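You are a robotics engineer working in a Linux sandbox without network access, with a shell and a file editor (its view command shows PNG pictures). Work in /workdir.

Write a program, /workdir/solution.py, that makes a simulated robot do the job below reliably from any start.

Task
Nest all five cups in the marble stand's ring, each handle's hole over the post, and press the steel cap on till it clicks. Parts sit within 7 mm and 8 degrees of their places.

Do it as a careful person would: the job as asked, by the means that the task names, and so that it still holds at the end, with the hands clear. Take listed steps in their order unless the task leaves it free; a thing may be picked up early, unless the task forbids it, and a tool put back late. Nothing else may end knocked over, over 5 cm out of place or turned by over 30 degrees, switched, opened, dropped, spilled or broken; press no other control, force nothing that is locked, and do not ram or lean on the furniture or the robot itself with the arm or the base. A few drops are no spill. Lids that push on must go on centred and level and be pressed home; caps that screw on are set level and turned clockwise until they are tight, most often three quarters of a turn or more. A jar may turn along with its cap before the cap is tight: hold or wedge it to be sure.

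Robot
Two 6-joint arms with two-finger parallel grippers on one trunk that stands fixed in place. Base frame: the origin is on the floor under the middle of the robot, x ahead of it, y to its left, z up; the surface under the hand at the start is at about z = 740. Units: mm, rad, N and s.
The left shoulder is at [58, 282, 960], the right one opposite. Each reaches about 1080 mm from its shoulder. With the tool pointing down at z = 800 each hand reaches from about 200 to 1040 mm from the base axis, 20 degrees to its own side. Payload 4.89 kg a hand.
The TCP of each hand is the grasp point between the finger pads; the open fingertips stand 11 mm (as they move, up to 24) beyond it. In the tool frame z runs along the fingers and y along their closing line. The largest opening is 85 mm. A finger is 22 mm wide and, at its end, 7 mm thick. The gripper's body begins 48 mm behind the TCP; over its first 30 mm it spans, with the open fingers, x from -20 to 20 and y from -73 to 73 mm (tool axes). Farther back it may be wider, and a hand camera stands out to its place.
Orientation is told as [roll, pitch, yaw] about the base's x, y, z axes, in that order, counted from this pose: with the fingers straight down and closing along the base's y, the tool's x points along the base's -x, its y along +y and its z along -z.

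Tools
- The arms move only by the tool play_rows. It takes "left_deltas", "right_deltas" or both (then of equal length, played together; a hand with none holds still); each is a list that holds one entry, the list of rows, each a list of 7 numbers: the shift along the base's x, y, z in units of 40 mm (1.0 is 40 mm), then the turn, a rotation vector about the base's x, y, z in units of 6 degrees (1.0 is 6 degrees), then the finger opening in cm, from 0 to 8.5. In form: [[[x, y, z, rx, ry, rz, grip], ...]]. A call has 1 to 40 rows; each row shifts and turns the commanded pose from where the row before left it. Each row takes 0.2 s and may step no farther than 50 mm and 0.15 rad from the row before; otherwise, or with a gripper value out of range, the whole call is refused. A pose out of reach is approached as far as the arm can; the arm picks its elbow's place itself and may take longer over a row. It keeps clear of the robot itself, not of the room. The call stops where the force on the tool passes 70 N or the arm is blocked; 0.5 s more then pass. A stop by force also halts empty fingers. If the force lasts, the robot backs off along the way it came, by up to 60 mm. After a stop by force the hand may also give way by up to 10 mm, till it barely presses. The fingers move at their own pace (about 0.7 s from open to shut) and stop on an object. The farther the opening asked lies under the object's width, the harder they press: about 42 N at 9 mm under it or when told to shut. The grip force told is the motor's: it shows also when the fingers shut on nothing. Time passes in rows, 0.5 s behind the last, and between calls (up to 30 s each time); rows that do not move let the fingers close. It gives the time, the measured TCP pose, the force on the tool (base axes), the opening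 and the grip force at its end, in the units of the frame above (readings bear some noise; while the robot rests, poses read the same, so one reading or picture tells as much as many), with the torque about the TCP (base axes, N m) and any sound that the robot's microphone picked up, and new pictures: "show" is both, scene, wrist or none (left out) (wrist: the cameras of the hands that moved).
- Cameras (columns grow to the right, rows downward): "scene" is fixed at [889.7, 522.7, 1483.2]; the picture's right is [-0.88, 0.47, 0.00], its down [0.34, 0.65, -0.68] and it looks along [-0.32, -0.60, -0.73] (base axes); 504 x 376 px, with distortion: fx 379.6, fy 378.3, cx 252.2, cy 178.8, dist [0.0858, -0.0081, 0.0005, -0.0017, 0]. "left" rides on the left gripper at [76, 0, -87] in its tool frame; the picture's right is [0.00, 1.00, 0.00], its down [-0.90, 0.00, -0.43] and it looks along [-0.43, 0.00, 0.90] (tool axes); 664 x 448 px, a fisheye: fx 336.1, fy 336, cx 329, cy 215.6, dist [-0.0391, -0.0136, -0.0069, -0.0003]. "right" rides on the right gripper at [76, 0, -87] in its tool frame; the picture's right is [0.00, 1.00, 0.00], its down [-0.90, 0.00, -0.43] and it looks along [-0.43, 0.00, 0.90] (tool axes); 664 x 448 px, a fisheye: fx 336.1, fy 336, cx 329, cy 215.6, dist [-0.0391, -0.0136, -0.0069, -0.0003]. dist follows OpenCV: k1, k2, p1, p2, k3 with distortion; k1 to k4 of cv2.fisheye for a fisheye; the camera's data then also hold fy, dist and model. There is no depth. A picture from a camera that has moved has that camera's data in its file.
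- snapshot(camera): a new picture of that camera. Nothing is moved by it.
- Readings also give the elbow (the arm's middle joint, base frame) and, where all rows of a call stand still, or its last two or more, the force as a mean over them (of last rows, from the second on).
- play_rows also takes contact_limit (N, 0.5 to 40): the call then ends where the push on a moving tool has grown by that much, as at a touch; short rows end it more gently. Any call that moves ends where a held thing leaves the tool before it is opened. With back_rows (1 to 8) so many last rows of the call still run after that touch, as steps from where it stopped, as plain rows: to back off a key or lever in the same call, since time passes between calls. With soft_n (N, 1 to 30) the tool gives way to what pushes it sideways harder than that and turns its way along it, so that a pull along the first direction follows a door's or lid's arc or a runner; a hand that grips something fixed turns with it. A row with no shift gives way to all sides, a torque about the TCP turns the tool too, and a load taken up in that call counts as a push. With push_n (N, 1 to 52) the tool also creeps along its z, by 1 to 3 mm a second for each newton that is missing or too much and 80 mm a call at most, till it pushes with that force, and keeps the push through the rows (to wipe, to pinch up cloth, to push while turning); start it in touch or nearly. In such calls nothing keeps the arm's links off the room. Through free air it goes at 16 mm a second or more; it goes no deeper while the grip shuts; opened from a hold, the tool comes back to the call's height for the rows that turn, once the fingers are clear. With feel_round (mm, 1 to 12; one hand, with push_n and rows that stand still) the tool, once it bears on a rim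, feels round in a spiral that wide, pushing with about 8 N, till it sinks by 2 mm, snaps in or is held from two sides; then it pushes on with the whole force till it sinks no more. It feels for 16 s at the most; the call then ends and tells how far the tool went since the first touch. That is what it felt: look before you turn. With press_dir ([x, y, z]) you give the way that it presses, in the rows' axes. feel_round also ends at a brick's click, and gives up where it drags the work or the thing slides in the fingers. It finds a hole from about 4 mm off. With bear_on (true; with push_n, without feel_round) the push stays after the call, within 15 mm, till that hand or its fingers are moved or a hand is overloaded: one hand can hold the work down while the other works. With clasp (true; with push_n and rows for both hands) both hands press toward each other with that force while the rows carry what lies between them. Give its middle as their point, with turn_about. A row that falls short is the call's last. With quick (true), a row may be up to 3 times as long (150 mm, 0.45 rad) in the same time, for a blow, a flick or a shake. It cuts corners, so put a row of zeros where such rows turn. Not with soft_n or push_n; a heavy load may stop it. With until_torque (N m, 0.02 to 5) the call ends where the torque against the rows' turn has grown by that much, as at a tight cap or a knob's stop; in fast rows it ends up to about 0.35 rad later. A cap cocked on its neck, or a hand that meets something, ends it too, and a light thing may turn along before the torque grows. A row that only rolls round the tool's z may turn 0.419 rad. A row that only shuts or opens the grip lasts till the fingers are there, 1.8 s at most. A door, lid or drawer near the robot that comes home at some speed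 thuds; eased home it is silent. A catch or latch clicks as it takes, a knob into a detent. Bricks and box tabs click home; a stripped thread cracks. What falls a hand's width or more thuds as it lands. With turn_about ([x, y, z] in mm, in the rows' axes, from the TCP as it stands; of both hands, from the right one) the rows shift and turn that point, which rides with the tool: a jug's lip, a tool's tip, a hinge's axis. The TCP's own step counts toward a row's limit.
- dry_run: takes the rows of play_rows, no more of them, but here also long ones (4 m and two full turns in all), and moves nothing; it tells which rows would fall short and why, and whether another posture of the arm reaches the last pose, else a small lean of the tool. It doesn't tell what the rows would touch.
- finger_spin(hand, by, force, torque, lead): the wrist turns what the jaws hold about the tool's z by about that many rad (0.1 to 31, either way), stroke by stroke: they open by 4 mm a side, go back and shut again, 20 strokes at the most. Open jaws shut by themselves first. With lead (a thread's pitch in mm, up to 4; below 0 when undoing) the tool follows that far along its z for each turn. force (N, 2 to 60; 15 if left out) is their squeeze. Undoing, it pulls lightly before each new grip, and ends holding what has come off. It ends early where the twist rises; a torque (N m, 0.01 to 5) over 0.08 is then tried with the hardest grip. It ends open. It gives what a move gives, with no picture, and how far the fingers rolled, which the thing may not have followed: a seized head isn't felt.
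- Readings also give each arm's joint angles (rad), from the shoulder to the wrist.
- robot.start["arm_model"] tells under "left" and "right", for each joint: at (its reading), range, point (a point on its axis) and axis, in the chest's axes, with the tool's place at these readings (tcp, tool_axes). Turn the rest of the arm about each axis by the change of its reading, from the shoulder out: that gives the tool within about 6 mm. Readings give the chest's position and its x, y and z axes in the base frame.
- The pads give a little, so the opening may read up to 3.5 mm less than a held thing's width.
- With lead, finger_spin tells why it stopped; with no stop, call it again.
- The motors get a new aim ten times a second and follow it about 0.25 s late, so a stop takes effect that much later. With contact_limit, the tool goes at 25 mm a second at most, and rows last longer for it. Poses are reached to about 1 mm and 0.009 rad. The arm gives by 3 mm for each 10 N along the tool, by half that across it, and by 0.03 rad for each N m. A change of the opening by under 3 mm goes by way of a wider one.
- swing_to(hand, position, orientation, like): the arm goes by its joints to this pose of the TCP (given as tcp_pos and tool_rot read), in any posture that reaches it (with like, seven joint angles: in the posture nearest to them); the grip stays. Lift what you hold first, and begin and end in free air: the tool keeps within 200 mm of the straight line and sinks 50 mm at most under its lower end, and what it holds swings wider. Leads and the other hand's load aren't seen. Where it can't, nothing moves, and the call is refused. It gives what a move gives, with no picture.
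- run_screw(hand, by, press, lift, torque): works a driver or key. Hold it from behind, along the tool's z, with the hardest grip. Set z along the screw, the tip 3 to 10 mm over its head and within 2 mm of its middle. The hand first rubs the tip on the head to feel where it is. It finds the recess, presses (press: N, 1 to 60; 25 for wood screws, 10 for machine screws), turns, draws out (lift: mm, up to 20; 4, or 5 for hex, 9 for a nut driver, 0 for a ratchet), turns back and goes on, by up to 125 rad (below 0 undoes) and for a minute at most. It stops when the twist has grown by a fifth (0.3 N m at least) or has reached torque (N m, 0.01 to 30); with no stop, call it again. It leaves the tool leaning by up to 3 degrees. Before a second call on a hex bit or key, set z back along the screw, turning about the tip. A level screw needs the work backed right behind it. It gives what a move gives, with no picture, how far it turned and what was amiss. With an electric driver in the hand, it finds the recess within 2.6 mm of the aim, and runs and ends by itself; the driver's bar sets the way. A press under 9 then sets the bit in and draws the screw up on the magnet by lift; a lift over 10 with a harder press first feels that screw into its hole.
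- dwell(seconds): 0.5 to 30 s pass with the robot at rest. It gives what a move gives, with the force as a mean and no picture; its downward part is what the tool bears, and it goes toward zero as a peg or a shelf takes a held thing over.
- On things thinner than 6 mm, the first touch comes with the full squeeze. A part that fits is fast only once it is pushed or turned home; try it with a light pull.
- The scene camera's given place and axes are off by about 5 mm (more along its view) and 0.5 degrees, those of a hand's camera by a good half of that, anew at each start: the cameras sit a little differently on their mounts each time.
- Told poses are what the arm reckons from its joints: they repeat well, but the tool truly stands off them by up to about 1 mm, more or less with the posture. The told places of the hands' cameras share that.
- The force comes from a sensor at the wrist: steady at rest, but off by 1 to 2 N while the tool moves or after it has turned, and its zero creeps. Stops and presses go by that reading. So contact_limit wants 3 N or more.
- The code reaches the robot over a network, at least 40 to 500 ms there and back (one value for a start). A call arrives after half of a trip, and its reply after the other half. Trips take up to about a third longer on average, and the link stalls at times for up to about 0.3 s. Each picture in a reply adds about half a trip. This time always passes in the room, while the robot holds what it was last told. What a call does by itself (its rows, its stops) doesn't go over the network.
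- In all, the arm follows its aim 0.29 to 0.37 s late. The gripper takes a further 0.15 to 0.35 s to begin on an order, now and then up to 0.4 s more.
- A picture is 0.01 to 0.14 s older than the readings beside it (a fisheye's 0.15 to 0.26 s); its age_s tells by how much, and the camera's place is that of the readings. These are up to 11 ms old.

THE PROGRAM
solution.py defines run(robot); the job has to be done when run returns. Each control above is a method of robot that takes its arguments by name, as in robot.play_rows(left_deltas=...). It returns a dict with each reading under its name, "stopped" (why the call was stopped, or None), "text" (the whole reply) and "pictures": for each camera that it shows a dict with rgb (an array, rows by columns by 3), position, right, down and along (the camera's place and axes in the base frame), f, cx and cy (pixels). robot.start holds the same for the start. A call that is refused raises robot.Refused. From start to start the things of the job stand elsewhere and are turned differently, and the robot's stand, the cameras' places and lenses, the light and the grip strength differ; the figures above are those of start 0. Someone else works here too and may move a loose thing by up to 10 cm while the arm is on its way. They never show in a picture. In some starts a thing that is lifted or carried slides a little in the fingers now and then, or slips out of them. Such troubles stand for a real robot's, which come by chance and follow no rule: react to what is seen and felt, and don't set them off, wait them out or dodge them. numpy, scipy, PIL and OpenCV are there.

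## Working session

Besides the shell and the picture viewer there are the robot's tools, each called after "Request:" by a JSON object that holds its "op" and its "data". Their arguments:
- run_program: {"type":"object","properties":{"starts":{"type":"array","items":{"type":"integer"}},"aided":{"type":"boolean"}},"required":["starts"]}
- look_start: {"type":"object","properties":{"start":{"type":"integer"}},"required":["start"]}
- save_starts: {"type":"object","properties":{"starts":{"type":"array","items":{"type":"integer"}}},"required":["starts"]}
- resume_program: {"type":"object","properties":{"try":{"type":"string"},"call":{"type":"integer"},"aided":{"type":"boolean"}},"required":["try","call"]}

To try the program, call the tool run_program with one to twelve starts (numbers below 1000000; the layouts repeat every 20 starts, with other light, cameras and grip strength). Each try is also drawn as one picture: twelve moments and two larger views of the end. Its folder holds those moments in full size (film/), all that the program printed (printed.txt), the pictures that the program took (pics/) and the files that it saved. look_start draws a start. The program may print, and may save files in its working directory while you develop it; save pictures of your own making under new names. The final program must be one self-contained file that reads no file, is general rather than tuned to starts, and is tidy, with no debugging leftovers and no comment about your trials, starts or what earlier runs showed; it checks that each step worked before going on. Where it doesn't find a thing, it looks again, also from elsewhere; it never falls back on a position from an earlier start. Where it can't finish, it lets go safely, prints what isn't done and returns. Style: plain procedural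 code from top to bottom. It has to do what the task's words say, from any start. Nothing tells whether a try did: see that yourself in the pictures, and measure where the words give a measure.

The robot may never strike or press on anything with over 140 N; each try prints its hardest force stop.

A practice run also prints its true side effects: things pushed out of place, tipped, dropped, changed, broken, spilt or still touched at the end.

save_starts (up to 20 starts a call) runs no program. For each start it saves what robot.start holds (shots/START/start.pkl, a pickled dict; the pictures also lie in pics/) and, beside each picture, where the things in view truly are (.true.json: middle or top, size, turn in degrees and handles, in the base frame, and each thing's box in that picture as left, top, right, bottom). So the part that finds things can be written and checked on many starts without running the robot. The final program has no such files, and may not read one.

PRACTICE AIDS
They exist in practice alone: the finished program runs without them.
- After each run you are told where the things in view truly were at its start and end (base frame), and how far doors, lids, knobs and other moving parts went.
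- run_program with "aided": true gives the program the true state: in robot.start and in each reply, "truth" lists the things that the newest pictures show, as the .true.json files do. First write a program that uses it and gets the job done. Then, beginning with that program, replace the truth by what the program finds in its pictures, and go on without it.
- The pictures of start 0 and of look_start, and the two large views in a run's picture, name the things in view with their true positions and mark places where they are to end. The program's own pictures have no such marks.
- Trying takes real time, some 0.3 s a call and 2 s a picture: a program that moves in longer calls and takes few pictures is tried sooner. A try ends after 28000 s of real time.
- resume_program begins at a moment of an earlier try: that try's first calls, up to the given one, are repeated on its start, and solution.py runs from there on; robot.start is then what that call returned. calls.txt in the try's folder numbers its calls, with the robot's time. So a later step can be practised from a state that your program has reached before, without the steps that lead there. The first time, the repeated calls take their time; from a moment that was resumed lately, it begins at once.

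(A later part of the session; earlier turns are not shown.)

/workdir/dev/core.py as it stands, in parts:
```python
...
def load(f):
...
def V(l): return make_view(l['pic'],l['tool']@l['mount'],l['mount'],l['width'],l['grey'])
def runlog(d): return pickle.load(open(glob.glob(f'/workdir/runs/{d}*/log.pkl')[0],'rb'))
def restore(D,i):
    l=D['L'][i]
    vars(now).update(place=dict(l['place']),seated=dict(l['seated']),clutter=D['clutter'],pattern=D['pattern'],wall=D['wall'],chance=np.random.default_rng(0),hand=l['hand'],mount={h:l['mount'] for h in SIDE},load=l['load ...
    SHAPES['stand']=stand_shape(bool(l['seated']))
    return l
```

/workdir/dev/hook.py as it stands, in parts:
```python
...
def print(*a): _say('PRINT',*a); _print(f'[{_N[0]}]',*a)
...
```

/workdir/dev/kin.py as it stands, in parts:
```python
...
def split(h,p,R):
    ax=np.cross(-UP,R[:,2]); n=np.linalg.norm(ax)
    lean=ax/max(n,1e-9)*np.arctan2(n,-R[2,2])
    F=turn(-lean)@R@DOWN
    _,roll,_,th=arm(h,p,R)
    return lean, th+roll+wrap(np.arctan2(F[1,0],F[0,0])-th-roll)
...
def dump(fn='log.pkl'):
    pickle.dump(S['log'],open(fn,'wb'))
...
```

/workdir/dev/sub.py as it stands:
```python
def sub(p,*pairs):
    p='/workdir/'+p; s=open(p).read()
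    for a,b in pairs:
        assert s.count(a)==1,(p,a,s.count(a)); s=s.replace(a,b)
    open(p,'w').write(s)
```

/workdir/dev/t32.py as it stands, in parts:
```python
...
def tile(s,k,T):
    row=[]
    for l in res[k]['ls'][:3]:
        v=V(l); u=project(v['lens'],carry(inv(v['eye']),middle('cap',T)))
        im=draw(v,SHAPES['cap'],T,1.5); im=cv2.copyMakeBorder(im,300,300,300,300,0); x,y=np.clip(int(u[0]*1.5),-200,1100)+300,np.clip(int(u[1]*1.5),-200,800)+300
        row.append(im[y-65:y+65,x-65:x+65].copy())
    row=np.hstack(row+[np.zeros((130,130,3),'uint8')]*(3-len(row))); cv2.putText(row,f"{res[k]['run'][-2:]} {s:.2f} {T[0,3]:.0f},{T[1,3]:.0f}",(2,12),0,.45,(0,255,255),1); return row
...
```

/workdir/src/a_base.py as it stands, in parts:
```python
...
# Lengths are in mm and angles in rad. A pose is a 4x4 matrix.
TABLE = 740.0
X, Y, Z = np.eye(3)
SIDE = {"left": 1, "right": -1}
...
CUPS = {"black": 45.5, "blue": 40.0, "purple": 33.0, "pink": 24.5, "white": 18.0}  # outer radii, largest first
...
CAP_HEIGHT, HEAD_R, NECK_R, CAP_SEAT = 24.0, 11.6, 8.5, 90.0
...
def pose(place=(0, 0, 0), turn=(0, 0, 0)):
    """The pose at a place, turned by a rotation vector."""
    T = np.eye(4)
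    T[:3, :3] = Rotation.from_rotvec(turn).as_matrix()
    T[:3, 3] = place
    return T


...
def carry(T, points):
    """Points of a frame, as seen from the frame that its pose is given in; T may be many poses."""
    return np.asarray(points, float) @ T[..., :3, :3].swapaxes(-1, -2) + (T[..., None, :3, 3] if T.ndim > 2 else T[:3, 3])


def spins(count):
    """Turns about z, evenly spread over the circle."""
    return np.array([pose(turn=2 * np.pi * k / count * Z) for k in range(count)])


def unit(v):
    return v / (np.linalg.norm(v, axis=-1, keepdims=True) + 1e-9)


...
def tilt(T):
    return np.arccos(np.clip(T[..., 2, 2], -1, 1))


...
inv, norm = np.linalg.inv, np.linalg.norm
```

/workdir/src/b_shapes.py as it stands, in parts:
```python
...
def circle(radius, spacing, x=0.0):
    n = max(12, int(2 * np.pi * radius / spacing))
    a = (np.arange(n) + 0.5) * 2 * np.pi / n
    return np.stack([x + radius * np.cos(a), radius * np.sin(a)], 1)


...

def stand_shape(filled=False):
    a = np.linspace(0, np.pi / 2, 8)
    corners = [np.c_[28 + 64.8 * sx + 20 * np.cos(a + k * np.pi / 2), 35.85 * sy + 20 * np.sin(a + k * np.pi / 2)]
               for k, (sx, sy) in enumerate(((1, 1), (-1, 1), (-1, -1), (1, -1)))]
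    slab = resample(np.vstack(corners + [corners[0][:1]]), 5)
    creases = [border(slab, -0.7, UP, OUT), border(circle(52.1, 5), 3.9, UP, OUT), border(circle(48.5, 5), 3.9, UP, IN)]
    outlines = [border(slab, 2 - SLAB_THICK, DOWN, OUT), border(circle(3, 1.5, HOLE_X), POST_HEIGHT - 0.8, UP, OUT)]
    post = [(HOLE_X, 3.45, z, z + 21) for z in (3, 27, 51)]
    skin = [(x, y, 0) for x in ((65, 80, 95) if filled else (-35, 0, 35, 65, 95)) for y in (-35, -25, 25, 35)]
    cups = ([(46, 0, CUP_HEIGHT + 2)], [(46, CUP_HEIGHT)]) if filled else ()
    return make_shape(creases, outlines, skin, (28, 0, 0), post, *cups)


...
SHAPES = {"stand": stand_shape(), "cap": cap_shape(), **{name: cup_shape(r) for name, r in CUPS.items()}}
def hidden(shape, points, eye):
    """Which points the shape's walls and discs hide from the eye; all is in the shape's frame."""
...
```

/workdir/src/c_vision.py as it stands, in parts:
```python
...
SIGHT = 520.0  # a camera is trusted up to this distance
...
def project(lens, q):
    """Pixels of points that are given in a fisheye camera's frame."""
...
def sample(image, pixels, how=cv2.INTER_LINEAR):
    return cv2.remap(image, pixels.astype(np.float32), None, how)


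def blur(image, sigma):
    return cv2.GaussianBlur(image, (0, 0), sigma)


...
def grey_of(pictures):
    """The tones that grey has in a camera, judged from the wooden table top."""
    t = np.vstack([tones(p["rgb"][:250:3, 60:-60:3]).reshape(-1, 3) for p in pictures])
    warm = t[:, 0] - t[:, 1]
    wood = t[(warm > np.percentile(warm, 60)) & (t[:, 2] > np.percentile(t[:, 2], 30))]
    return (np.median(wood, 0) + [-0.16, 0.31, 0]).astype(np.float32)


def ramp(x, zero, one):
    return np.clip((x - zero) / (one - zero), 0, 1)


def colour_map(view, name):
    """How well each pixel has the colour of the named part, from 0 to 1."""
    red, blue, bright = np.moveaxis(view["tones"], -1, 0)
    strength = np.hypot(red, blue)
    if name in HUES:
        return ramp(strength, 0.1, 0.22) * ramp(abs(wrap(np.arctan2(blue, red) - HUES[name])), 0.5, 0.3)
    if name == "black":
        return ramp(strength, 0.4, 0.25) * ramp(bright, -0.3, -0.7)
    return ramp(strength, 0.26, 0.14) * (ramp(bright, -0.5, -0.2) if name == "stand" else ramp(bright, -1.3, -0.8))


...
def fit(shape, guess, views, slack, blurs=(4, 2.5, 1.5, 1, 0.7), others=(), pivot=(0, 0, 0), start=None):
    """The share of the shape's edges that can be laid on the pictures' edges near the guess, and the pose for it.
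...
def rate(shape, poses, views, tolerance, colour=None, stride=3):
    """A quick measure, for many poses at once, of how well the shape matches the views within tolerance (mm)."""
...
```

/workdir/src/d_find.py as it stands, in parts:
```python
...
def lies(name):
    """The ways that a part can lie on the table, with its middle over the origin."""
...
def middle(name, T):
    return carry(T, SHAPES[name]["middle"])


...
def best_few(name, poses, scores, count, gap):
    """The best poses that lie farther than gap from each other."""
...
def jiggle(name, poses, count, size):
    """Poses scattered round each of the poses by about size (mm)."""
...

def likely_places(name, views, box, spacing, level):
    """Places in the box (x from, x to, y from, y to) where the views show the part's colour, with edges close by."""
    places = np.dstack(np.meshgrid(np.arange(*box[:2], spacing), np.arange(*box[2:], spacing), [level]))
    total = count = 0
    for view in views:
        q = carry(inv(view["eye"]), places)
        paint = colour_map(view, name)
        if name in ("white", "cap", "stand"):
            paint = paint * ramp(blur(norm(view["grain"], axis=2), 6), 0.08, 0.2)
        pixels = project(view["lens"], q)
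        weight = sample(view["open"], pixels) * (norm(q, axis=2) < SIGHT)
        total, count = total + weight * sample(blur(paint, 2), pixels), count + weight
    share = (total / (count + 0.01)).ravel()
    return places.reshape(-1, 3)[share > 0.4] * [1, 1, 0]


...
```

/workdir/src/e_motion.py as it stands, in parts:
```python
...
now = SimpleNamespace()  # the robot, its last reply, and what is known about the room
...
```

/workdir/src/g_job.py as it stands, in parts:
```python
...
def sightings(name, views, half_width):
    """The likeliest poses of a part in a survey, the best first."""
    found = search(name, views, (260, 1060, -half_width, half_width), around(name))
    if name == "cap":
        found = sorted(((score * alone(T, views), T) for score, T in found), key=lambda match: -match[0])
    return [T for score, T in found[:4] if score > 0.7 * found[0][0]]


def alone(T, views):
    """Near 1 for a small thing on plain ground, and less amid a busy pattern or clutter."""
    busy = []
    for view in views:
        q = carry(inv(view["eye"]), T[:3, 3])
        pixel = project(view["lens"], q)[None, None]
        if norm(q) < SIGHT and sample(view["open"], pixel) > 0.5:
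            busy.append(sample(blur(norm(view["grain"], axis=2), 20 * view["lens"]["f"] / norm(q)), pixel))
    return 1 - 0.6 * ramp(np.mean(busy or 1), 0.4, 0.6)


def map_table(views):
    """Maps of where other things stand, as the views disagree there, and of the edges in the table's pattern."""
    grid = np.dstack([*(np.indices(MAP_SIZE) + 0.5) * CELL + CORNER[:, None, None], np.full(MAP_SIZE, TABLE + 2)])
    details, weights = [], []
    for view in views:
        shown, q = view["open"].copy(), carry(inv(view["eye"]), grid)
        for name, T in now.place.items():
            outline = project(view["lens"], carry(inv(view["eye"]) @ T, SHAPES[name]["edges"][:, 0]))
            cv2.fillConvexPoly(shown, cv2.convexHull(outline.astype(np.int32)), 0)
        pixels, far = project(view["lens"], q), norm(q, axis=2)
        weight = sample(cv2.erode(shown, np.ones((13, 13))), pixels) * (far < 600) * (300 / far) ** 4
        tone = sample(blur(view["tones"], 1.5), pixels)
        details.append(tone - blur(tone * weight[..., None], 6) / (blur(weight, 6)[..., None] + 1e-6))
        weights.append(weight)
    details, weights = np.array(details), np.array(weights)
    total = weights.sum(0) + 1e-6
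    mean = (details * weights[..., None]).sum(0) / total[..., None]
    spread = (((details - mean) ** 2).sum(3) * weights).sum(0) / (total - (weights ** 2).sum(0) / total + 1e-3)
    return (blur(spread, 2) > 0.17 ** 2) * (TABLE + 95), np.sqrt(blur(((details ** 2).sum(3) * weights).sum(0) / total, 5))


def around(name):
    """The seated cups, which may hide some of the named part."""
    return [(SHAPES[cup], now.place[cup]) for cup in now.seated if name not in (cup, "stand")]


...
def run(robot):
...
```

View /workdir/pics/t36.png

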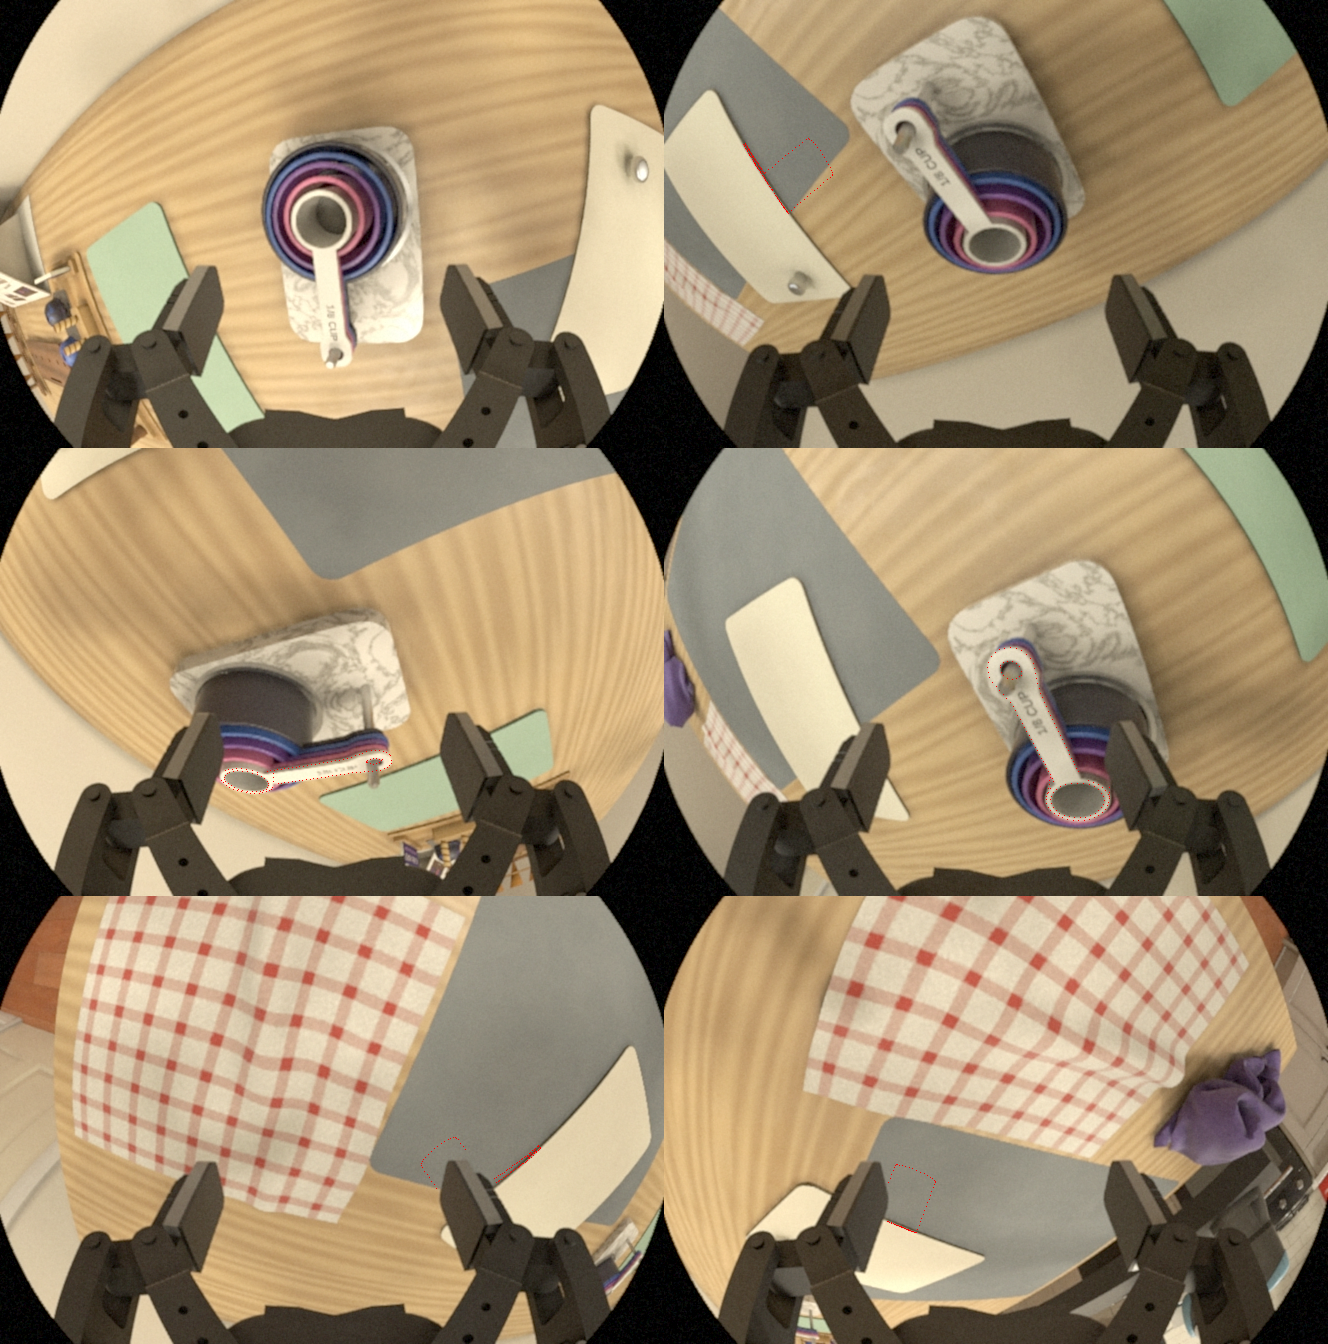

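```bash
cd /workdir; cp -r src src_v1; cat dev/sub.py; cat > /tmp/p1.py <<'E'
exec(open('/workdir/dev/sub.py').read())
sub('/workdir/src/c_vision.py',
('''    if name == "black":
''','''    if name == "cap":  # steel mirrors its surroundings, but it always gleams somewhere
        return ramp(cv2.dilate(bright, np.ones((19, 19))) - blur(bright, 12), 0.1, 0.3)
    if name == "black":
'''))
s=open('/workdir/src/d_find.py').read()
s=s[:s.index('def likely_places')]+'''def likely_places(name, views, box, spacing, levels):
    """Places in the box (x from, x to, y from, y to) where the views show the part's colour, with edges close by."""
    xs, ys = np.arange(max(box[0], NEAR_EDGE), box[1], spacing), np.arange(*box[2:], spacing)
    places = np.stack(np.meshgrid(xs, ys, levels), -1).reshape(len(ys), -1, 3)
    total = count = 0
    for view in views:
        q = carry(inv(view["eye"]), places)
        paint = colour_map(view, name)
        if name in ("white", "cap", "stand"):
            paint = paint * ramp(blur(norm(view["grain"], axis=2), 6), 0.08, 0.2)
        pixels = project(view["lens"], q)
        weight = sample(view["open"], pixels) * (norm(q, axis=2) < SIGHT)
        total, count = total + weight * sample(blur(paint, 2), pixels), count + weight
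    return places[total / (count + 0.01) > 0.4]


def painted(name, T, views, others):
    """How well a part at that pose has its colour in the views, from 0 to 1."""
    skin, right, spots = SHAPES[name]["skin"], 0, 0
    for view in views:
        q = carry(inv(view["eye"]) @ T, skin)
        pixels = project(view["lens"], q)[None]
        clear = sample(view["open"], pixels)
        for other, at in others:
            clear = clear * ~hidden(other, carry(inv(at) @ T, skin), carry(inv(at), view["eye"][:3, 3]))
        right, spots = right + (clear * sample(colour_map(view, name), pixels)).sum(), spots + clear.sum()
    return ramp(right / (spots + 1), 0.1, 0.7)


def shiny(T, views):
    """How much a cap at that pose gleams, from 0 to 1; on plain ground, where edges seldom match by chance, up to 2."""
    marks, radii = [], np.r_[1:11, 19:31:1.5]
    for view in views:
        q = carry(inv(view["eye"]), middle("cap", T))
        across = unit(np.cross(q, Y))
        pixels = project(view["lens"], q + radii[:, None, None] * (circle(1, 0.13) @ [across, unit(np.cross(q, across))]))
        clear = sample(view["open"], pixels) > 0.99
        within, beside = clear & (radii < HEAD_R)[:, None], clear & (radii > HEAD_R)[:, None]
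        if within.mean() > 0.45 and beside.mean() > 0.13:
            bright, busy = sample(view["tones"], pixels)[..., 2], norm(sample(view["grain"], pixels), axis=2)
            marks.append((bright[within].max() - np.percentile(bright[beside], 80), busy[beside].mean()))
    gleam, busy = np.mean(marks, 0) if marks else (0, 1)
    return ramp(gleam, 0.05, 0.28) * (2 - ramp(busy, 0.15, 0.45)) * ramp(len(marks), -1, 2)


def judge(name, guess, views, others=()):
    """Fit the part from a guess; gives its score and pose."""
    shape, slack = SHAPES[name], (5, 5, 5, 0.15, 0.15, 0.15)
    if name == "stand":
        slack = (8, 8, 2, 0.01, 0.01, 0.1)
    elif name == "cap" and tilt(guess) < 0.4:
        guess, slack = pose(middle(name, guess) - shape["middle"]), (5, 5, 4, 0.03, 0.03, 0.03)
    views = [view for view in views if norm(view["eye"][:3, 3] - guess[:3, 3]) < SIGHT]
    score, T = fit(shape, guess, views, slack, others=others, pivot=shape["middle"])
    return score * (shiny(T, views) if name == "cap" else painted(name, T, views, others)), T


def placed(turns, places):
    """Each of the poses shifted by each of the places."""
    poses = np.tile(turns, (len(places), 1, 1))
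    poses[:, :3, 3] += np.repeat(places, len(turns), 0)
    return poses


def search(name, views, box, others=(), tumbled=False):
    """Scores and poses of the best matches of a part in the box, the best first.

    The part is taken to lie on the table or, if tumbled, any way up and perhaps on top of something."""
    shape, (size, stride) = SHAPES[name], (2.0, 2) if name == "cap" else (4.0, 6)
    places = likely_places(name, views, box, 2.2 * size, TABLE + np.arange(15, 90 if tumbled else 16, 2.2 * size))
    if not len(places):
        return []
    if tumbled:
        turns = [spin @ pose(turn=lean * Y) @ pose(-shape["middle"])
                 for lean in np.linspace(0, np.pi, 9) for spin in spins(1 + int(15 * np.sin(lean)))]
        poses = placed(turns, places[now.chance.permutation(len(places))[:4000]])
        if name in CUPS:
            poses = poses[np.argsort(-rate(without_handle(shape), poses, views, size, name, stride))[:1000]]
            poses = (poses[:, None] @ spins(30)).reshape(-1, 4, 4)
    else:
        turns = [spin @ T for T in lies(name) for spin in spins(36 if name != "cap" else 1 if abs(T[2, 2]) > 0.9 else 12)]
        poses = placed(turns, places * [1, 1, 0])
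    poses = best_few(name, poses, rate(shape, poses, views, size, name, stride), 60, 3 * size)
    for scale, count in ((0.7, 30), (0.4, 16), (0.25, 8)):
        tried = jiggle(name, poses, 80, scale * size * 1.2)
        scores = rate(shape, tried.reshape(-1, 4, 4), views, max(0.8, scale * size), name, 2).reshape(len(poses), -1)
        poses = best_few(name, tried[np.arange(len(poses)), scores.argmax(1)], scores.max(1), count, 3 * size)
    return sorted((judge(name, T, views, others) for T in poses), key=lambda found: -found[0])
'''
open('/workdir/src/d_find.py','w').write(s)
sub('/workdir/src/a_base.py',('TABLE = 740.0\n','TABLE, NEAR_EDGE = 740.0, 260.0\n'))
sub('/workdir/src/b_shapes.py',('''def stand_shape(''','''def without_handle(cup):
    edges, skin = (norm(points[:, :2], axis=1) < cup["split"] - 1 for points in (cup["edges"][:, 0], cup["skin"]))
    return dict(cup, edges=cup["edges"][edges], crease=cup["crease"][edges], skin=cup["skin"][skin], split=None)


def stand_shape('''))
sub('/workdir/src/g_job.py',('''    found = search(name, views, (260, 1060, -half_width, half_width), around(name))
    if name == "cap":
        found = sorted(((score * alone(T, views), T) for score, T in found), key=lambda match: -match[0])
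''','''    found = search(name, views, (NEAR_EDGE, 1060, -half_width, half_width), around(name))
'''))
s=open('/workdir/src/g_job.py').read()
s=s[:s.index('def alone')]+s[s.index('def map_table'):]
open('/workdir/src/g_job.py','w').write(s)
E
python /tmp/p1.py
cat > dev/t37.py <<'E'
# cap in surveys
exec(open('/workdir/dev/core.py').read())
import re
from multiprocessing import Pool
def one(tag,vs,tr,hw,others):
    t=time.time(); f=search('cap',vs,(260,1060,-hw,hw),others); c=np.array(tr['centre'])
    return f"{tag} t{tr['tilt']} {time.time()-t:.0f}s "+' '.join(f"{s:.2f}{'*' if norm(carry(T,-12*Z)-c)<8 else '+' if norm(carry(T,-12*Z)-c)<25 else ''}" for s,T in f[:8])
def job(run):
    out=[]; now.chance=np.random.default_rng(0)
    if run.startswith('007'):
        L,truth,M=load(f'/workdir/runs/{run}/log.pkl'); return [one(run,[l['view'] for l in L[:6]],truth['cap'],520,[])]
    D=runlog(run); L=D['L']; n=0; seen=set()
    for i in range(len(L)-5):
        ls=L[i:i+6]; p=np.array([l['tool'][:3,3] for l in ls])
        if np.abs(p[:,0]-[420,630,840]*2).max()<3:
            restore(D,i+5); tr=L[min(i+5,len(L)-1)]['truth'].get('cap')
            key=(round(abs(p[0,1])/50),tuple(np.round(np.array(tr['centre'])/30)))
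            if key in seen or tr['centre'][2]>800: continue
            seen.add(key); out.append(one(f'{run} {i} y{abs(p[0,1]):.0f}',[V(l) for l in ls],tr,720 if i else 520,around('cap')))
    return out
if __name__=='__main__':
    runs=[r.split('/')[-1] for r in sorted(glob.glob('/workdir/runs/013_*')+glob.glob('/workdir/runs/007_*'))]
    with Pool(2) as P:
        for r in P.imap(job,runs): print('\n'.join(r),flush=True)
E
time OMP_NUM_THREADS=1 OPENBLAS_NUM_THREADS=1 python dev/t37.py
```

```text
def sub(p,*pairs):
    p='/workdir/'+p; s=open(p).read()
    for a,b in pairs:
        assert s.count(a)==1,(p,a,s.count(a)); s=s.replace(a,b)
    open(p,'w').write(s)
007_start40 t0 7s 0.43* 0.29* 0.27 0.27+ 0.26 0.26 0.26 0.26*
007_start42 t0 6s 0.53* 0.37 0.33 0.31 0.31 0.30 0.27 0.26
007_start43 t0 6s 0.60* 0.58* 0.52* 0.39 0.39+ 0.36 0.36* 0.35+
007_start46 t0 6s 0.53* 0.41 0.41* 0.35 0.34 0.33 0.28 0.25
007_start47 t0 5s 0.55* 0.54* 0.44 0.34 0.32 0.32 0.29 0.28
007_start48 t0 6s 0.64* 0.49 0.43* 0.43* 0.43+ 0.40* 0.32 0.25
007_start51 t0 7s 0.56* 0.44* 0.38 0.37* 0.36 0.31 0.29 0.24
007_start52 t0 7s 0.49* 0.45* 0.38 0.32 0.30 0.29 0.26 0.22
007_start53 t0 6s 0.55* 0.31 0.30 0.30 0.28 0.28 0.23 0.22
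007_start56 t0 3s 0.48* 0.47 0.46* 0.45 0.41 0.40 0.40 0.35
007_start57 t78 6s 0.43* 0.30* 0.30* 0.30 0.30 0.29 0.26 0.26
007_start58 t0 7s 0.52 0.43 0.37 0.37 0.30 0.28 0.27 0.26
013_start61 0 y220 t0 7s 0.48* 0.42 0.41 0.39 0.39 0.38 0.35 0.34
013_start61 72 y380 t0 8s 0.33 0.32 0.30* 0.30 0.29 0.29 0.26 0.25
013_start61 81 y91 t0 6s 0.51* 0.39* 0.30* 0.29* 0.29 0.26 0.26 0.26
013_start62 0 y220 t0 6s 0.50* 0.32 0.30 0.28 0.28 0.27 0.26 0.26
013_start62 29 y380 t0 8s 0.57* 0.37 0.32 0.30 0.29 0.27 0.24 0.24
013_start62 284 y220 t90 5s 0.33 0.31 0.29 0.28 0.28 0.27 0.24 0.02
013_start62 305 y380 t90 7s 0.34 0.34 0.32 0.31 0.30 0.27 0.23 0.22
013_start62 350 y89 t90 6s 0.45 0.45 0.43 0.42 0.42 0.40 0.39 0.36
013_start63 0 y220 t0 7s 0.66* 0.48* 0.47* 0.33* 0.32* 0.30 0.30* 0.28
013_start65 0 y220 t0 7s 0.55* 0.32 0.32 0.31 0.30 0.28+ 0.28 0.22
013_start65 96 y379 t0 6s 0.51 0.47* 0.34 0.30* 0.29 0.28 0.27 0.27
013_start66 0 y220 t0 6s 0.49* 0.46* 0.44 0.34 0.34 0.31 0.27 0.24
013_start66 73 y379 t0 5s 0.59* 0.58* 0.49 0.46* 0.36 0.29 0.28 0.27
013_start66 88 y90 t0 5s 0.43 0.37* 0.37* 0.30 0.25 0.25 0.23 0.18
013_start67 0 y220 t0 5s 0.50* 0.47* 0.32 0.31 0.31* 0.30 0.28 0.24
013_start67 84 y380 t0 6s 0.53* 0.49* 0.28 0.00 0.00 0.00 0.00 0.00
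013_start67 96 y90 t0 6s 0.36 0.34 0.30* 0.29 0.28* 0.27 0.27 0.23
013_start68 0 y220 t0 8s 0.65* 0.50* 0.49* 0.44* 0.34 0.30 0.30 0.22
013_start68 92 y380 t0 8s 0.55* 0.36* 0.24 0.00 0.00 0.00 0.00 0.00
013_start71 0 y220 t0 8s 0.53* 0.46* 0.35 0.31 0.29 0.29 0.27 0.27
013_start71 83 y380 t0 6s 0.53* 0.40 0.40 0.38 0.37 0.37 0.33 0.26
013_start71 92 y90 t0 4s 0.58* 0.40 0.37 0.36 0.33 0.33 0.29 0.29
013_start77 0 y220 t78 4s 0.49* 0.39* 0.33 0.30 0.28 0.24 0.23 0.22
013_start77 87 y380 t78 5s 0.32 0.29 0.25 0.24 0.00 0.00 0.00 0.00
013_start77 105 y90 t78 4s 0.47* 0.35* 0.34 0.33* 0.29 0.29 0.27 0.25*
013_start80 0 y220 t0 4s 0.52* 0.32 0.30 0.30 0.28* 0.28 0.24* 0.23
013_start80 80 y379 t0 4s 0.58* 0.48* 0.48* 0.41 0.41* 0.40 0.27 0.22Traceback (most recent call last):
  File "/tmp/p1.py", line 2, in <module>
    sub('/workdir/src/c_vision.py',
    ~~~^^^^^^^^^^^^^^^^^^^^^^^^^^^^
    ('''    if name == "black":
    ^^^^^^^^^^^^^^^^^^^^^^^^^^^
    ...<2 lines>...
        if name == "black":
        ^^^^^^^^^^^^^^^^^^^
    '''))
    ^^^^^
  File "<string>", line 2, in sub
FileNotFoundError: [Errno 2] No such file or directory: '/workdir//workdir/src/c_vision.py'

real	2m29.385s
user	4m29.102s
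sys	0m18.138s
```

```bash
cd /workdir; sed -i "s#sub('/workdir/src#sub('src#" /tmp/p1.py; python /tmp/p1.py && time OMP_NUM_THREADS=1 OPENBLAS_NUM_THREADS=1 python dev/t37.py
```

```text
007_start40 t0 7s 0.63* 0.56* 0.00 0.00 0.00 0.00 0.00 0.00
007_start42 t0 9s 0.67* 0.30 0.27 0.00 0.00 0.00 0.00 0.00
007_start43 t0 8s 0.00* 0.00 0.00* 0.00 0.00+ 0.00 0.00+ 0.00
007_start46 t0 8s 0.71* 0.55* 0.00 0.00 0.00 0.00 0.00 0.00
007_start47 t0 6s 0.74* 0.73* 0.37 0.35 0.00 0.00 0.00 0.00
007_start48 t0 8s 0.00 0.00 0.00 0.00 0.00 0.00 0.00 0.00
007_start51 t0 7s 0.87* 0.74* 0.00 0.00 0.00 0.00 0.00 0.00
007_start52 t0 8s 0.29* 0.28* 0.00 0.00 0.00 0.00 0.00 0.00
007_start53 t0 6s 0.83* 0.72* 0.00 0.00 0.00 0.00 0.00 0.00
007_start56 t0 8s 0.68* 0.00 0.00 0.00 0.00 0.00 0.00 0.00
007_start57 t78 7s 0.27 0.24 0.00 0.00 0.00 0.00 0.00 0.00
007_start58 t0 8s 0.34 0.00 0.00 0.00 0.00 0.00 0.00 0.00
013_start61 0 y220 t0 7s 0.71* 0.63* 0.50 0.46 0.45 0.00 0.00 0.00
013_start61 72 y380 t0 8s 0.67* 0.00 0.00 0.00 0.00 0.00 0.00 0.00
013_start61 81 y91 t0 6s 0.82* 0.72* 0.00 0.00 0.00 0.00 0.00 0.00
013_start62 0 y220 t0 7s 0.70* 0.34 0.33 0.00 0.00 0.00 0.00 0.00
013_start62 29 y380 t0 9s 0.66* 0.30 0.12 0.00 0.00 0.00 0.00 0.00
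013_start62 284 y220 t90 7s 0.00 0.00 0.00 0.00 0.00 0.00 0.00 0.00
013_start62 305 y380 t90 8s 0.30+ 0.00 0.00 0.00 0.00 0.00 0.00 0.00
013_start62 350 y89 t90 6s 0.66* 0.00 0.00 0.00 0.00 0.00 0.00 0.00
013_start63 0 y220 t0 8s 0.40* 0.32* 0.29* 0.21* 0.00 0.00 0.00 0.00
013_start65 0 y220 t0 8s 0.78* 0.66* 0.32 0.19 0.00 0.00 0.00 0.00
013_start65 96 y379 t0 7s 0.68* 0.60* 0.45* 0.24 0.12 0.00 0.00 0.00
013_start66 0 y220 t0 7s 0.66* 0.62* 0.00 0.00 0.00 0.00 0.00 0.00
013_start66 73 y379 t0 7s 0.00 0.00 0.00 0.00 0.00 0.00 0.00 0.00
013_start66 88 y90 t0 5s 0.34 0.00 0.00 0.00 0.00 0.00 0.00 0.00
013_start67 0 y220 t0 9s 0.66* 0.35 0.32 0.30 0.00 0.00 0.00 0.00
013_start67 84 y380 t0 8s 0.71* 0.00 0.00 0.00 0.00 0.00 0.00 0.00
013_start67 96 y90 t0 5s 0.25 0.18 0.00 0.00 0.00 0.00 0.00 0.00
013_start68 0 y220 t0 11s 0.52* 0.00 0.00 0.00 0.00 0.00 0.00 0.00
013_start68 92 y380 t0 12s 0.00 0.00 0.00 0.00 0.00 0.00 0.00 0.00
013_start71 0 y220 t0 6s 0.85* 0.74* 0.00 0.00 0.00 0.00 0.00 0.00
013_start71 83 y380 t0 7s 0.05 0.05 0.04 0.03 0.00 0.00 0.00 0.00
013_start71 92 y90 t0 6s 0.76* 0.59* 0.08 0.00 0.00 0.00 0.00 0.00
013_start77 0 y220 t78 10s 0.57 0.00 0.00 0.00 0.00 0.00 0.00 0.00
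013_start77 87 y380 t78 8s 0.00 0.00 0.00 0.00 0.00 0.00 0.00 0.00
013_start77 105 y90 t78 5s 0.05 0.00 0.00 0.00 0.00 0.00 0.00 0.00
013_start80 0 y220 t0 8s 0.74* 0.58* 0.00 0.00 0.00 0.00 0.00 0.00
013_start80 80 y379 t0 7s 0.00 0.00 0.00 0.00 0.00 0.00 0.00 0.00
real	2m49.733s
user	5m17.314s
sys	0m13.307s
```

```bash
cd /workdir; cat > dev/t38.py <<'E'
exec(open('/workdir/dev/core.py').read())
sets=[]
for run in [r.split('/')[-1] for r in sorted(glob.glob('/workdir/runs/013_*')+glob.glob('/workdir/runs/007_*'))]:
    if run.startswith('007'):
        L,truth,M=load(f'/workdir/runs/{run}/log.pkl')
        g={h:grey_of([l['pic'] for l in L if l['hand']==h][:3]) for h in SIDE}
        sets.append(dict(tag=run,ls=[dict(pic=l['pic'],tool=l['tool'],mount=M[l['hand']],width=85,grey=g[l['hand']]) for l in L[:6]],truth=truth,hw=520,others=[])); continue
    D=runlog(run); L=D['L']; seen=set()
    for i in range(len(L)-5):
        ls=L[i:i+6]; p=np.array([l['tool'][:3,3] for l in ls])
        if np.abs(p[:,0]-[420,630,840]*2).max()<3:
            restore(D,i+5); tr=L[i+5]['truth'].get('cap')
            key=(round(abs(p[0,1])/50),tuple(np.round(np.array(tr['centre'])/30)))
            if key in seen or tr['centre'][2]>800: continue
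            seen.add(key); sets.append(dict(tag=f'{run} {i} y{abs(p[0,1]):.0f}',ls=[{k:x[k] for k in ('pic','tool','mount','width','grey')} for x in ls],truth=L[i+5]['truth'],hw=720 if i else 520,others=around('cap')))
pickle.dump(sets,open('dev/surveys.pkl','wb'))
rows=[]
for S in sets:
    c=np.array(S['truth']['cap']['centre']); row=[]
    for l in S['ls']:
        v=V(l); q=carry(inv(v['eye']),c); u=project(v['lens'],q)
        if norm(q)<600 and sample(v['open'],u[None,None])>0.5:
            im=cv2.resize(cv2.getRectSubPix(v['lens']['rgb'][:,:,::-1].copy(),(48,48),tuple(u)),None,fx=2,fy=2,interpolation=cv2.INTER_CUBIC); cv2.putText(im,f'{norm(q):.0f}',(2,92),0,.35,(255,0,0),1); row.append((norm(q),im))
    row=[r[1] for r in sorted(row,key=lambda r:r[0])][:4]
    row=np.hstack(row+[np.zeros((96,96,3),'uint8')]*(4-len(row))); cv2.putText(row,S['tag'][9:]+f' {c[0]:.0f},{c[1]:.0f}',(2,10),0,.4,(0,0,255),1); rows.append(row)
rows+=[rows[0]*0]*(-len(rows)%4)
cv2.imwrite('pics/t38.png',np.vstack([np.hstack(rows[i:i+4]) for i in range(0,len(rows),4)]))
E
python dev/t38.py
```

```text
(no output)
```

View /workdir/pics/t38.png

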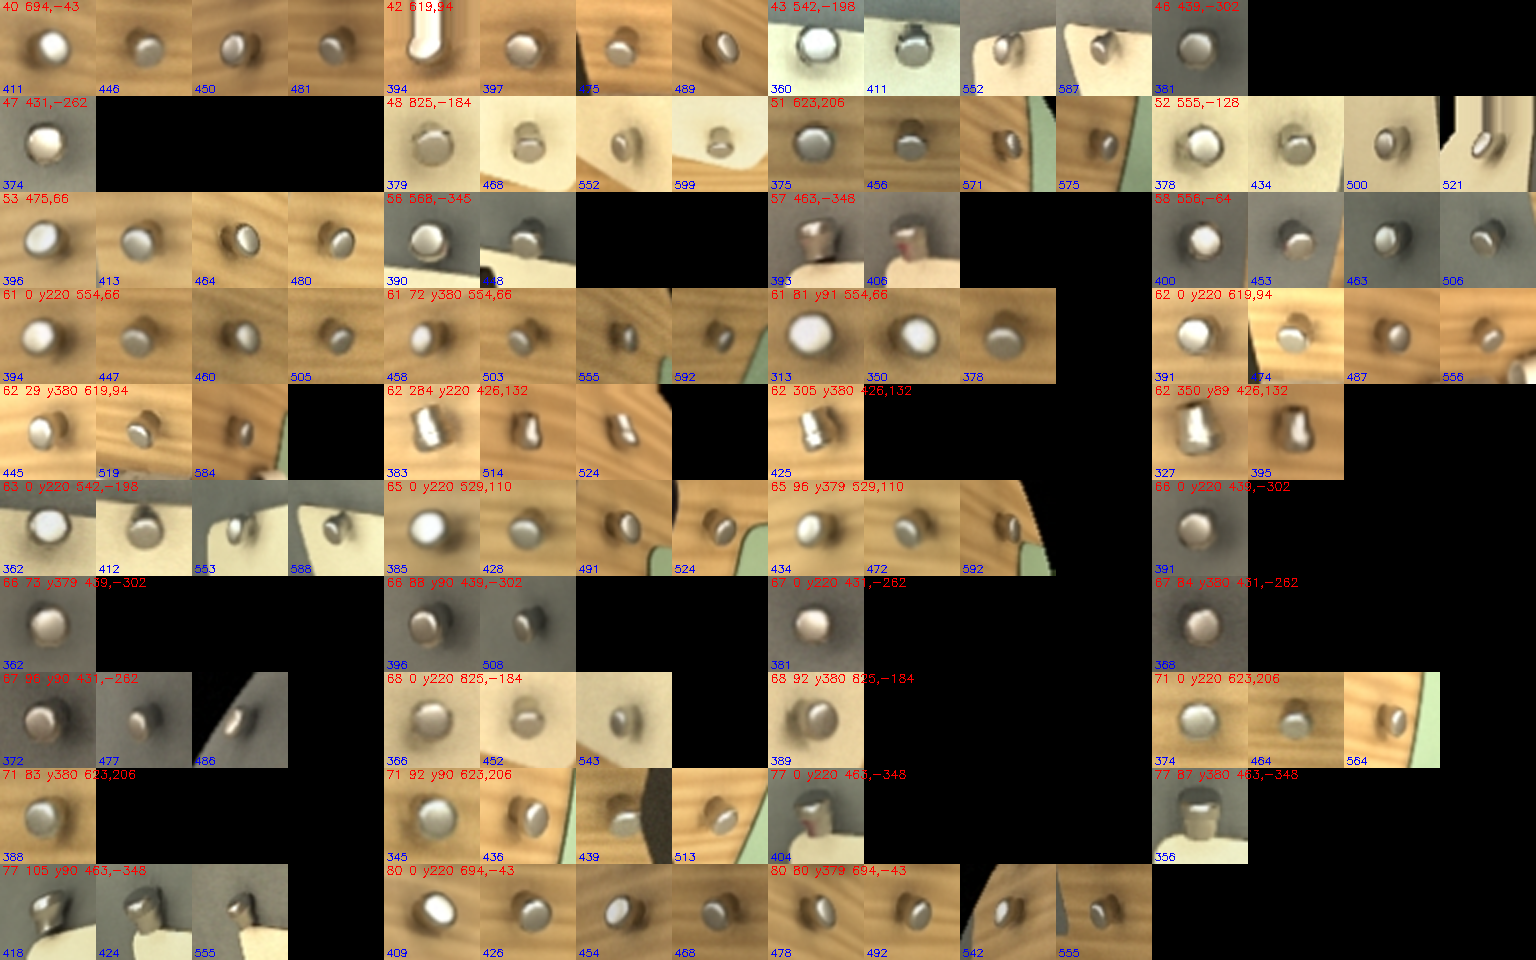

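```bash
cd /workdir; cat > /tmp/p2.py <<'E'
exec(open('/workdir/dev/sub.py').read())
sub('src/c_vision.py',
('''    if name == "cap":  # steel mirrors its surroundings, but it always gleams somewhere
        return ramp(cv2.dilate(bright, np.ones((19, 19))) - blur(bright, 12), 0.1, 0.3)
''','''    if name == "cap":  # steel mirrors its surroundings, so a small knot of edges stands in for its colour
        busy, mm = norm(view["grain"], axis=2), view["lens"]["f"] / (view["eye"][2, 3] - TABLE + 30)
        return ramp(blur(busy, 7 * mm) - blur(busy, 22 * mm), -0.02, 0.13)
'''))
sub('src/d_find.py',
('''("white", "cap", "stand")''','''("white", "stand")'''),
('''    gleam, busy = np.mean(marks, 0) if marks else (0, 1)
    return ramp(gleam, 0.05, 0.28) * (2 - ramp(busy, 0.15, 0.45)) * ramp(len(marks), -1, 2)
''','''    gleam, busy = np.mean(marks, 0) if marks else (0, 1)
    return (0.6 + 0.4 * ramp(gleam, 0.05, 0.28)) * (2 - ramp(busy, 0.15, 0.45)) * ramp(len(marks), -2, 2)
'''))
E
python /tmp/p2.py; cat > dev/t37.py <<'E'
exec(open('/workdir/dev/core.py').read())
from multiprocessing import Pool
sets=pickle.load(open('/workdir/dev/surveys.pkl','rb'))
def job(k):
    S=sets[k]; now.chance=np.random.default_rng(0); tr=S['truth']['cap']; hw=S['hw']
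    t=time.time(); f=search('cap',[V(l) for l in S['ls']],(260,1060,-hw,hw),S['others']); c=np.array(tr['centre'])
    return f"{S['tag']} t{tr['tilt']} {time.time()-t:.0f}s "+' '.join(f"{s:.2f}{'*' if norm(carry(T,-12*Z)-c)<8 else '+' if norm(carry(T,-12*Z)-c)<25 else ''}" for s,T in f[:6])
if __name__=='__main__':
    with Pool(2) as P:
        for r in P.imap(job,range(len(sets))): print(r,flush=True)
E
time OMP_NUM_THREADS=1 OPENBLAS_NUM_THREADS=1 python dev/t37.py
```

```text
007_start40 t0 6s 0.63* 0.56* 0.43* 0.39* 0.38* 0.38*
007_start42 t0 6s 0.67* 0.37 0.35 0.32 0.31 0.12
007_start43 t0 6s 0.64* 0.64* 0.60* 0.45+ 0.42+ 0.41*
007_start46 t0 6s 0.80* 0.61* 0.58* 0.52 0.43* 0.34
007_start47 t0 5s 0.84* 0.82* 0.43 0.39 0.39 0.37
007_start48 t0 6s 0.77* 0.56* 0.53* 0.51* 0.51+ 0.29
007_start51 t0 6s 0.87* 0.73* 0.58* 0.53* 0.32 0.32
007_start52 t0 6s 0.65* 0.62* 0.53* 0.41* 0.15 0.15
007_start53 t0 6s 0.83* 0.73* 0.48* 0.48* 0.48* 0.47
007_start56 t0 5s 0.78* 0.68* 0.14 0.14 0.14 0.14
007_start57 t78 6s 0.69* 0.42 0.39* 0.31* 0.31* 0.29
007_start58 t0 6s 0.77* 0.47 0.13 0.13 0.12 0.12
013_start61 0 y220 t0 5s 0.71* 0.63* 0.56 0.51 0.51 0.44*
013_start61 72 y380 t0 5s 0.67* 0.33 0.30 0.29 0.26 0.21
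013_start61 81 y91 t0 5s 0.82* 0.82* 0.72* 0.57* 0.54* 0.29
013_start62 0 y220 t0 6s 0.70* 0.60* 0.43 0.43 0.35 0.13
013_start62 29 y380 t0 6s 0.67* 0.35 0.33 0.30 0.20 0.16
013_start62 284 y220 t90 6s 0.51* 0.18 0.16 0.16 0.16 0.13
013_start62 305 y380 t90 7s 0.37+ 0.19 0.17 0.15 0.13 0.13
013_start62 350 y89 t90 6s 0.66* 0.66* 0.62* 0.27 0.25 0.22
013_start63 0 y220 t0 6s 0.82* 0.67* 0.64* 0.45* 0.45* 0.44*
013_start65 0 y220 t0 6s 0.78* 0.66* 0.43+ 0.42 0.37 0.21
013_start65 96 y379 t0 6s 0.68* 0.67* 0.60* 0.59* 0.51* 0.45*
013_start66 0 y220 t0 6s 0.73* 0.70* 0.54 0.45+ 0.41+ 0.32
013_start66 73 y379 t0 6s 0.69* 0.27 0.26 0.26 0.26 0.23
013_start66 88 y90 t0 5s 0.77* 0.30 0.27 0.16 0.15 0.14
013_start67 0 y220 t0 5s 0.75* 0.42 0.42 0.41 0.35 0.15
013_start67 84 y380 t0 6s 0.80* 0.34 0.30 0.28 0.16 0.00
013_start67 96 y90 t0 5s 0.64* 0.29 0.28 0.28 0.27 0.26
013_start68 0 y220 t0 6s 0.96* 0.76* 0.73* 0.65* 0.53* 0.23
013_start68 92 y380 t0 6s 0.66* 0.41* 0.14 0.10 0.10 0.09
013_start71 0 y220 t0 6s 0.85* 0.74* 0.56* 0.34 0.33 0.18
013_start71 83 y380 t0 6s 0.64* 0.60* 0.37* 0.31 0.29 0.29
013_start71 92 y90 t0 6s 0.76* 0.59* 0.17 0.16 0.15 0.14
013_start77 0 y220 t78 6s 0.58 0.55* 0.32 0.30 0.29* 0.24*
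013_start77 87 y380 t78 6s 0.37 0.32 0.32 0.31 0.28 0.27
013_start77 105 y90 t78 6s 0.17 0.16 0.16 0.16 0.15 0.15
013_start80 0 y220 t0 6s 0.74* 0.58* 0.39* 0.35* 0.28 0.26
013_start80 80 y379 t0 7s 0.42 0.38 0.37 0.35 0.31 0.29
real	1m56.385s
user	3m36.962s
sys	0m6.982s
```

```bash
cd /workdir; cat > dev/t39.py <<'E'
exec(open('/workdir/dev/core.py').read())
sets=pickle.load(open('/workdir/dev/surveys.pkl','rb'))
now.chance=np.random.default_rng(0)
_b=best_few
for S in sets:
    if not any(k in S['tag'] for k in ('start77','80 80','62 305','62 284','start57')): continue
    tr=S['truth']['cap']; c=np.array(tr['centre']); vs=[V(l) for l in S['ls']]; msg=[]
    def best_few(name,poses,scores,count,gap):
        r=_b(name,poses,scores,count,gap); d=norm(carry(poses,-12*Z[None])[:,0]-c,axis=1)<6
        dr=norm(carry(r,-12*Z[None])[:,0]-c,axis=1)<8
        msg.append(f"[n{len(poses)} true {scores[d].max() if d.any() else -1:.2f} top {scores.max():.2f} rank {np.flatnonzero(dr)[:1]}]"); return r
    f=search('cap',vs,(260,1060,-S['hw'],S['hw']),S['others'])
    pm=[float(sample(colour_map(v,'cap'),project(v['lens'],carry(inv(v['eye']),c))[None,None])[0,0]) for v in vs if norm(v['eye'][:3,3]-c)<SIGHT]
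    print(S['tag'],np.round(pm,2),*msg,[(round(s,2),T[:2,3].round().tolist()) for s,T in f[:2]])
E
python dev/t39.py
```

```text
007_start57 [0. 1. 1.] [n121226 true 0.34 top 0.38 rank [4]] [n60 true 0.40 top 0.41 rank [0]] [n30 true 0.40 top 0.42 rank [0]] [n16 true 0.43 top 0.43 rank [0]] [(np.float64(0.69), [450.0, -350.0]), (np.float64(0.42), [645.0, 237.0])]
013_start62 284 y220 [1. 0. 0. 1.] [n139454 true 0.47 top 0.52 rank [5]] [n60 true 0.51 top 0.55 rank [4]] [n30 true 0.50 top 0.55 rank [4]] [n16 true 0.48 top 0.55 rank [7]] [(np.float64(0.51), [423.0, 135.0]), (np.float64(0.18), [772.0, 585.0])]
013_start62 305 y380 [1. 0.] [n183974 true 0.42 top 0.60 rank [4]] [n60 true 0.46 top 0.64 rank [9]] [n30 true 0.46 top 0.62 rank [8]] [n16 true 0.46 top 0.64 rank []] [(np.float64(0.37), [423.0, 139.0]), (np.float64(0.19), [913.0, 671.0])]
013_start77 0 y220 [1. 0. 0.] [n125342 true 0.32 top 0.48 rank [4]] [n60 true 0.37 top 0.48 rank [6]] [n30 true 0.43 top 0.47 rank [1]] [n16 true 0.43 top 0.47 rank [1]] [(np.float64(0.58), [641.0, 237.0]), (np.float64(0.55), [450.0, -350.0])]
013_start77 87 y380 [1. 0. 0.] [n160524 true 0.31 top 0.69 rank [58]] [n60 true -1.00 top 0.76 rank []] [n30 true -1.00 top 0.70 rank []] [n16 true -1.00 top 0.73 rank []] [(np.float64(0.37), [927.0, 613.0]), (np.float64(0.32), [920.0, 604.0])]
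013_start77 105 y90 [1. 1. 0.] [n106274 true 0.35 top 0.46 rank [17]] [n60 true 0.40 top 0.50 rank [18]] [n30 true 0.42 top 0.52 rank [15]] [n16 true 0.43 top 0.55 rank []] [(np.float64(0.17), [729.0, 475.0]), (np.float64(0.16), [732.0, 475.0])]
013_start80 80 y379 [1. 1.] [n167790 true 0.59 top 0.72 rank [11]] [n60 true 0.63 top 0.77 rank [9]] [n30 true 0.63 top 0.78 rank [7]] [n16 true 0.63 top 0.80 rank []] [(np.float64(0.42), [1001.0, 609.0]), (np.float64(0.38), [1010.0, 617.0])]
```

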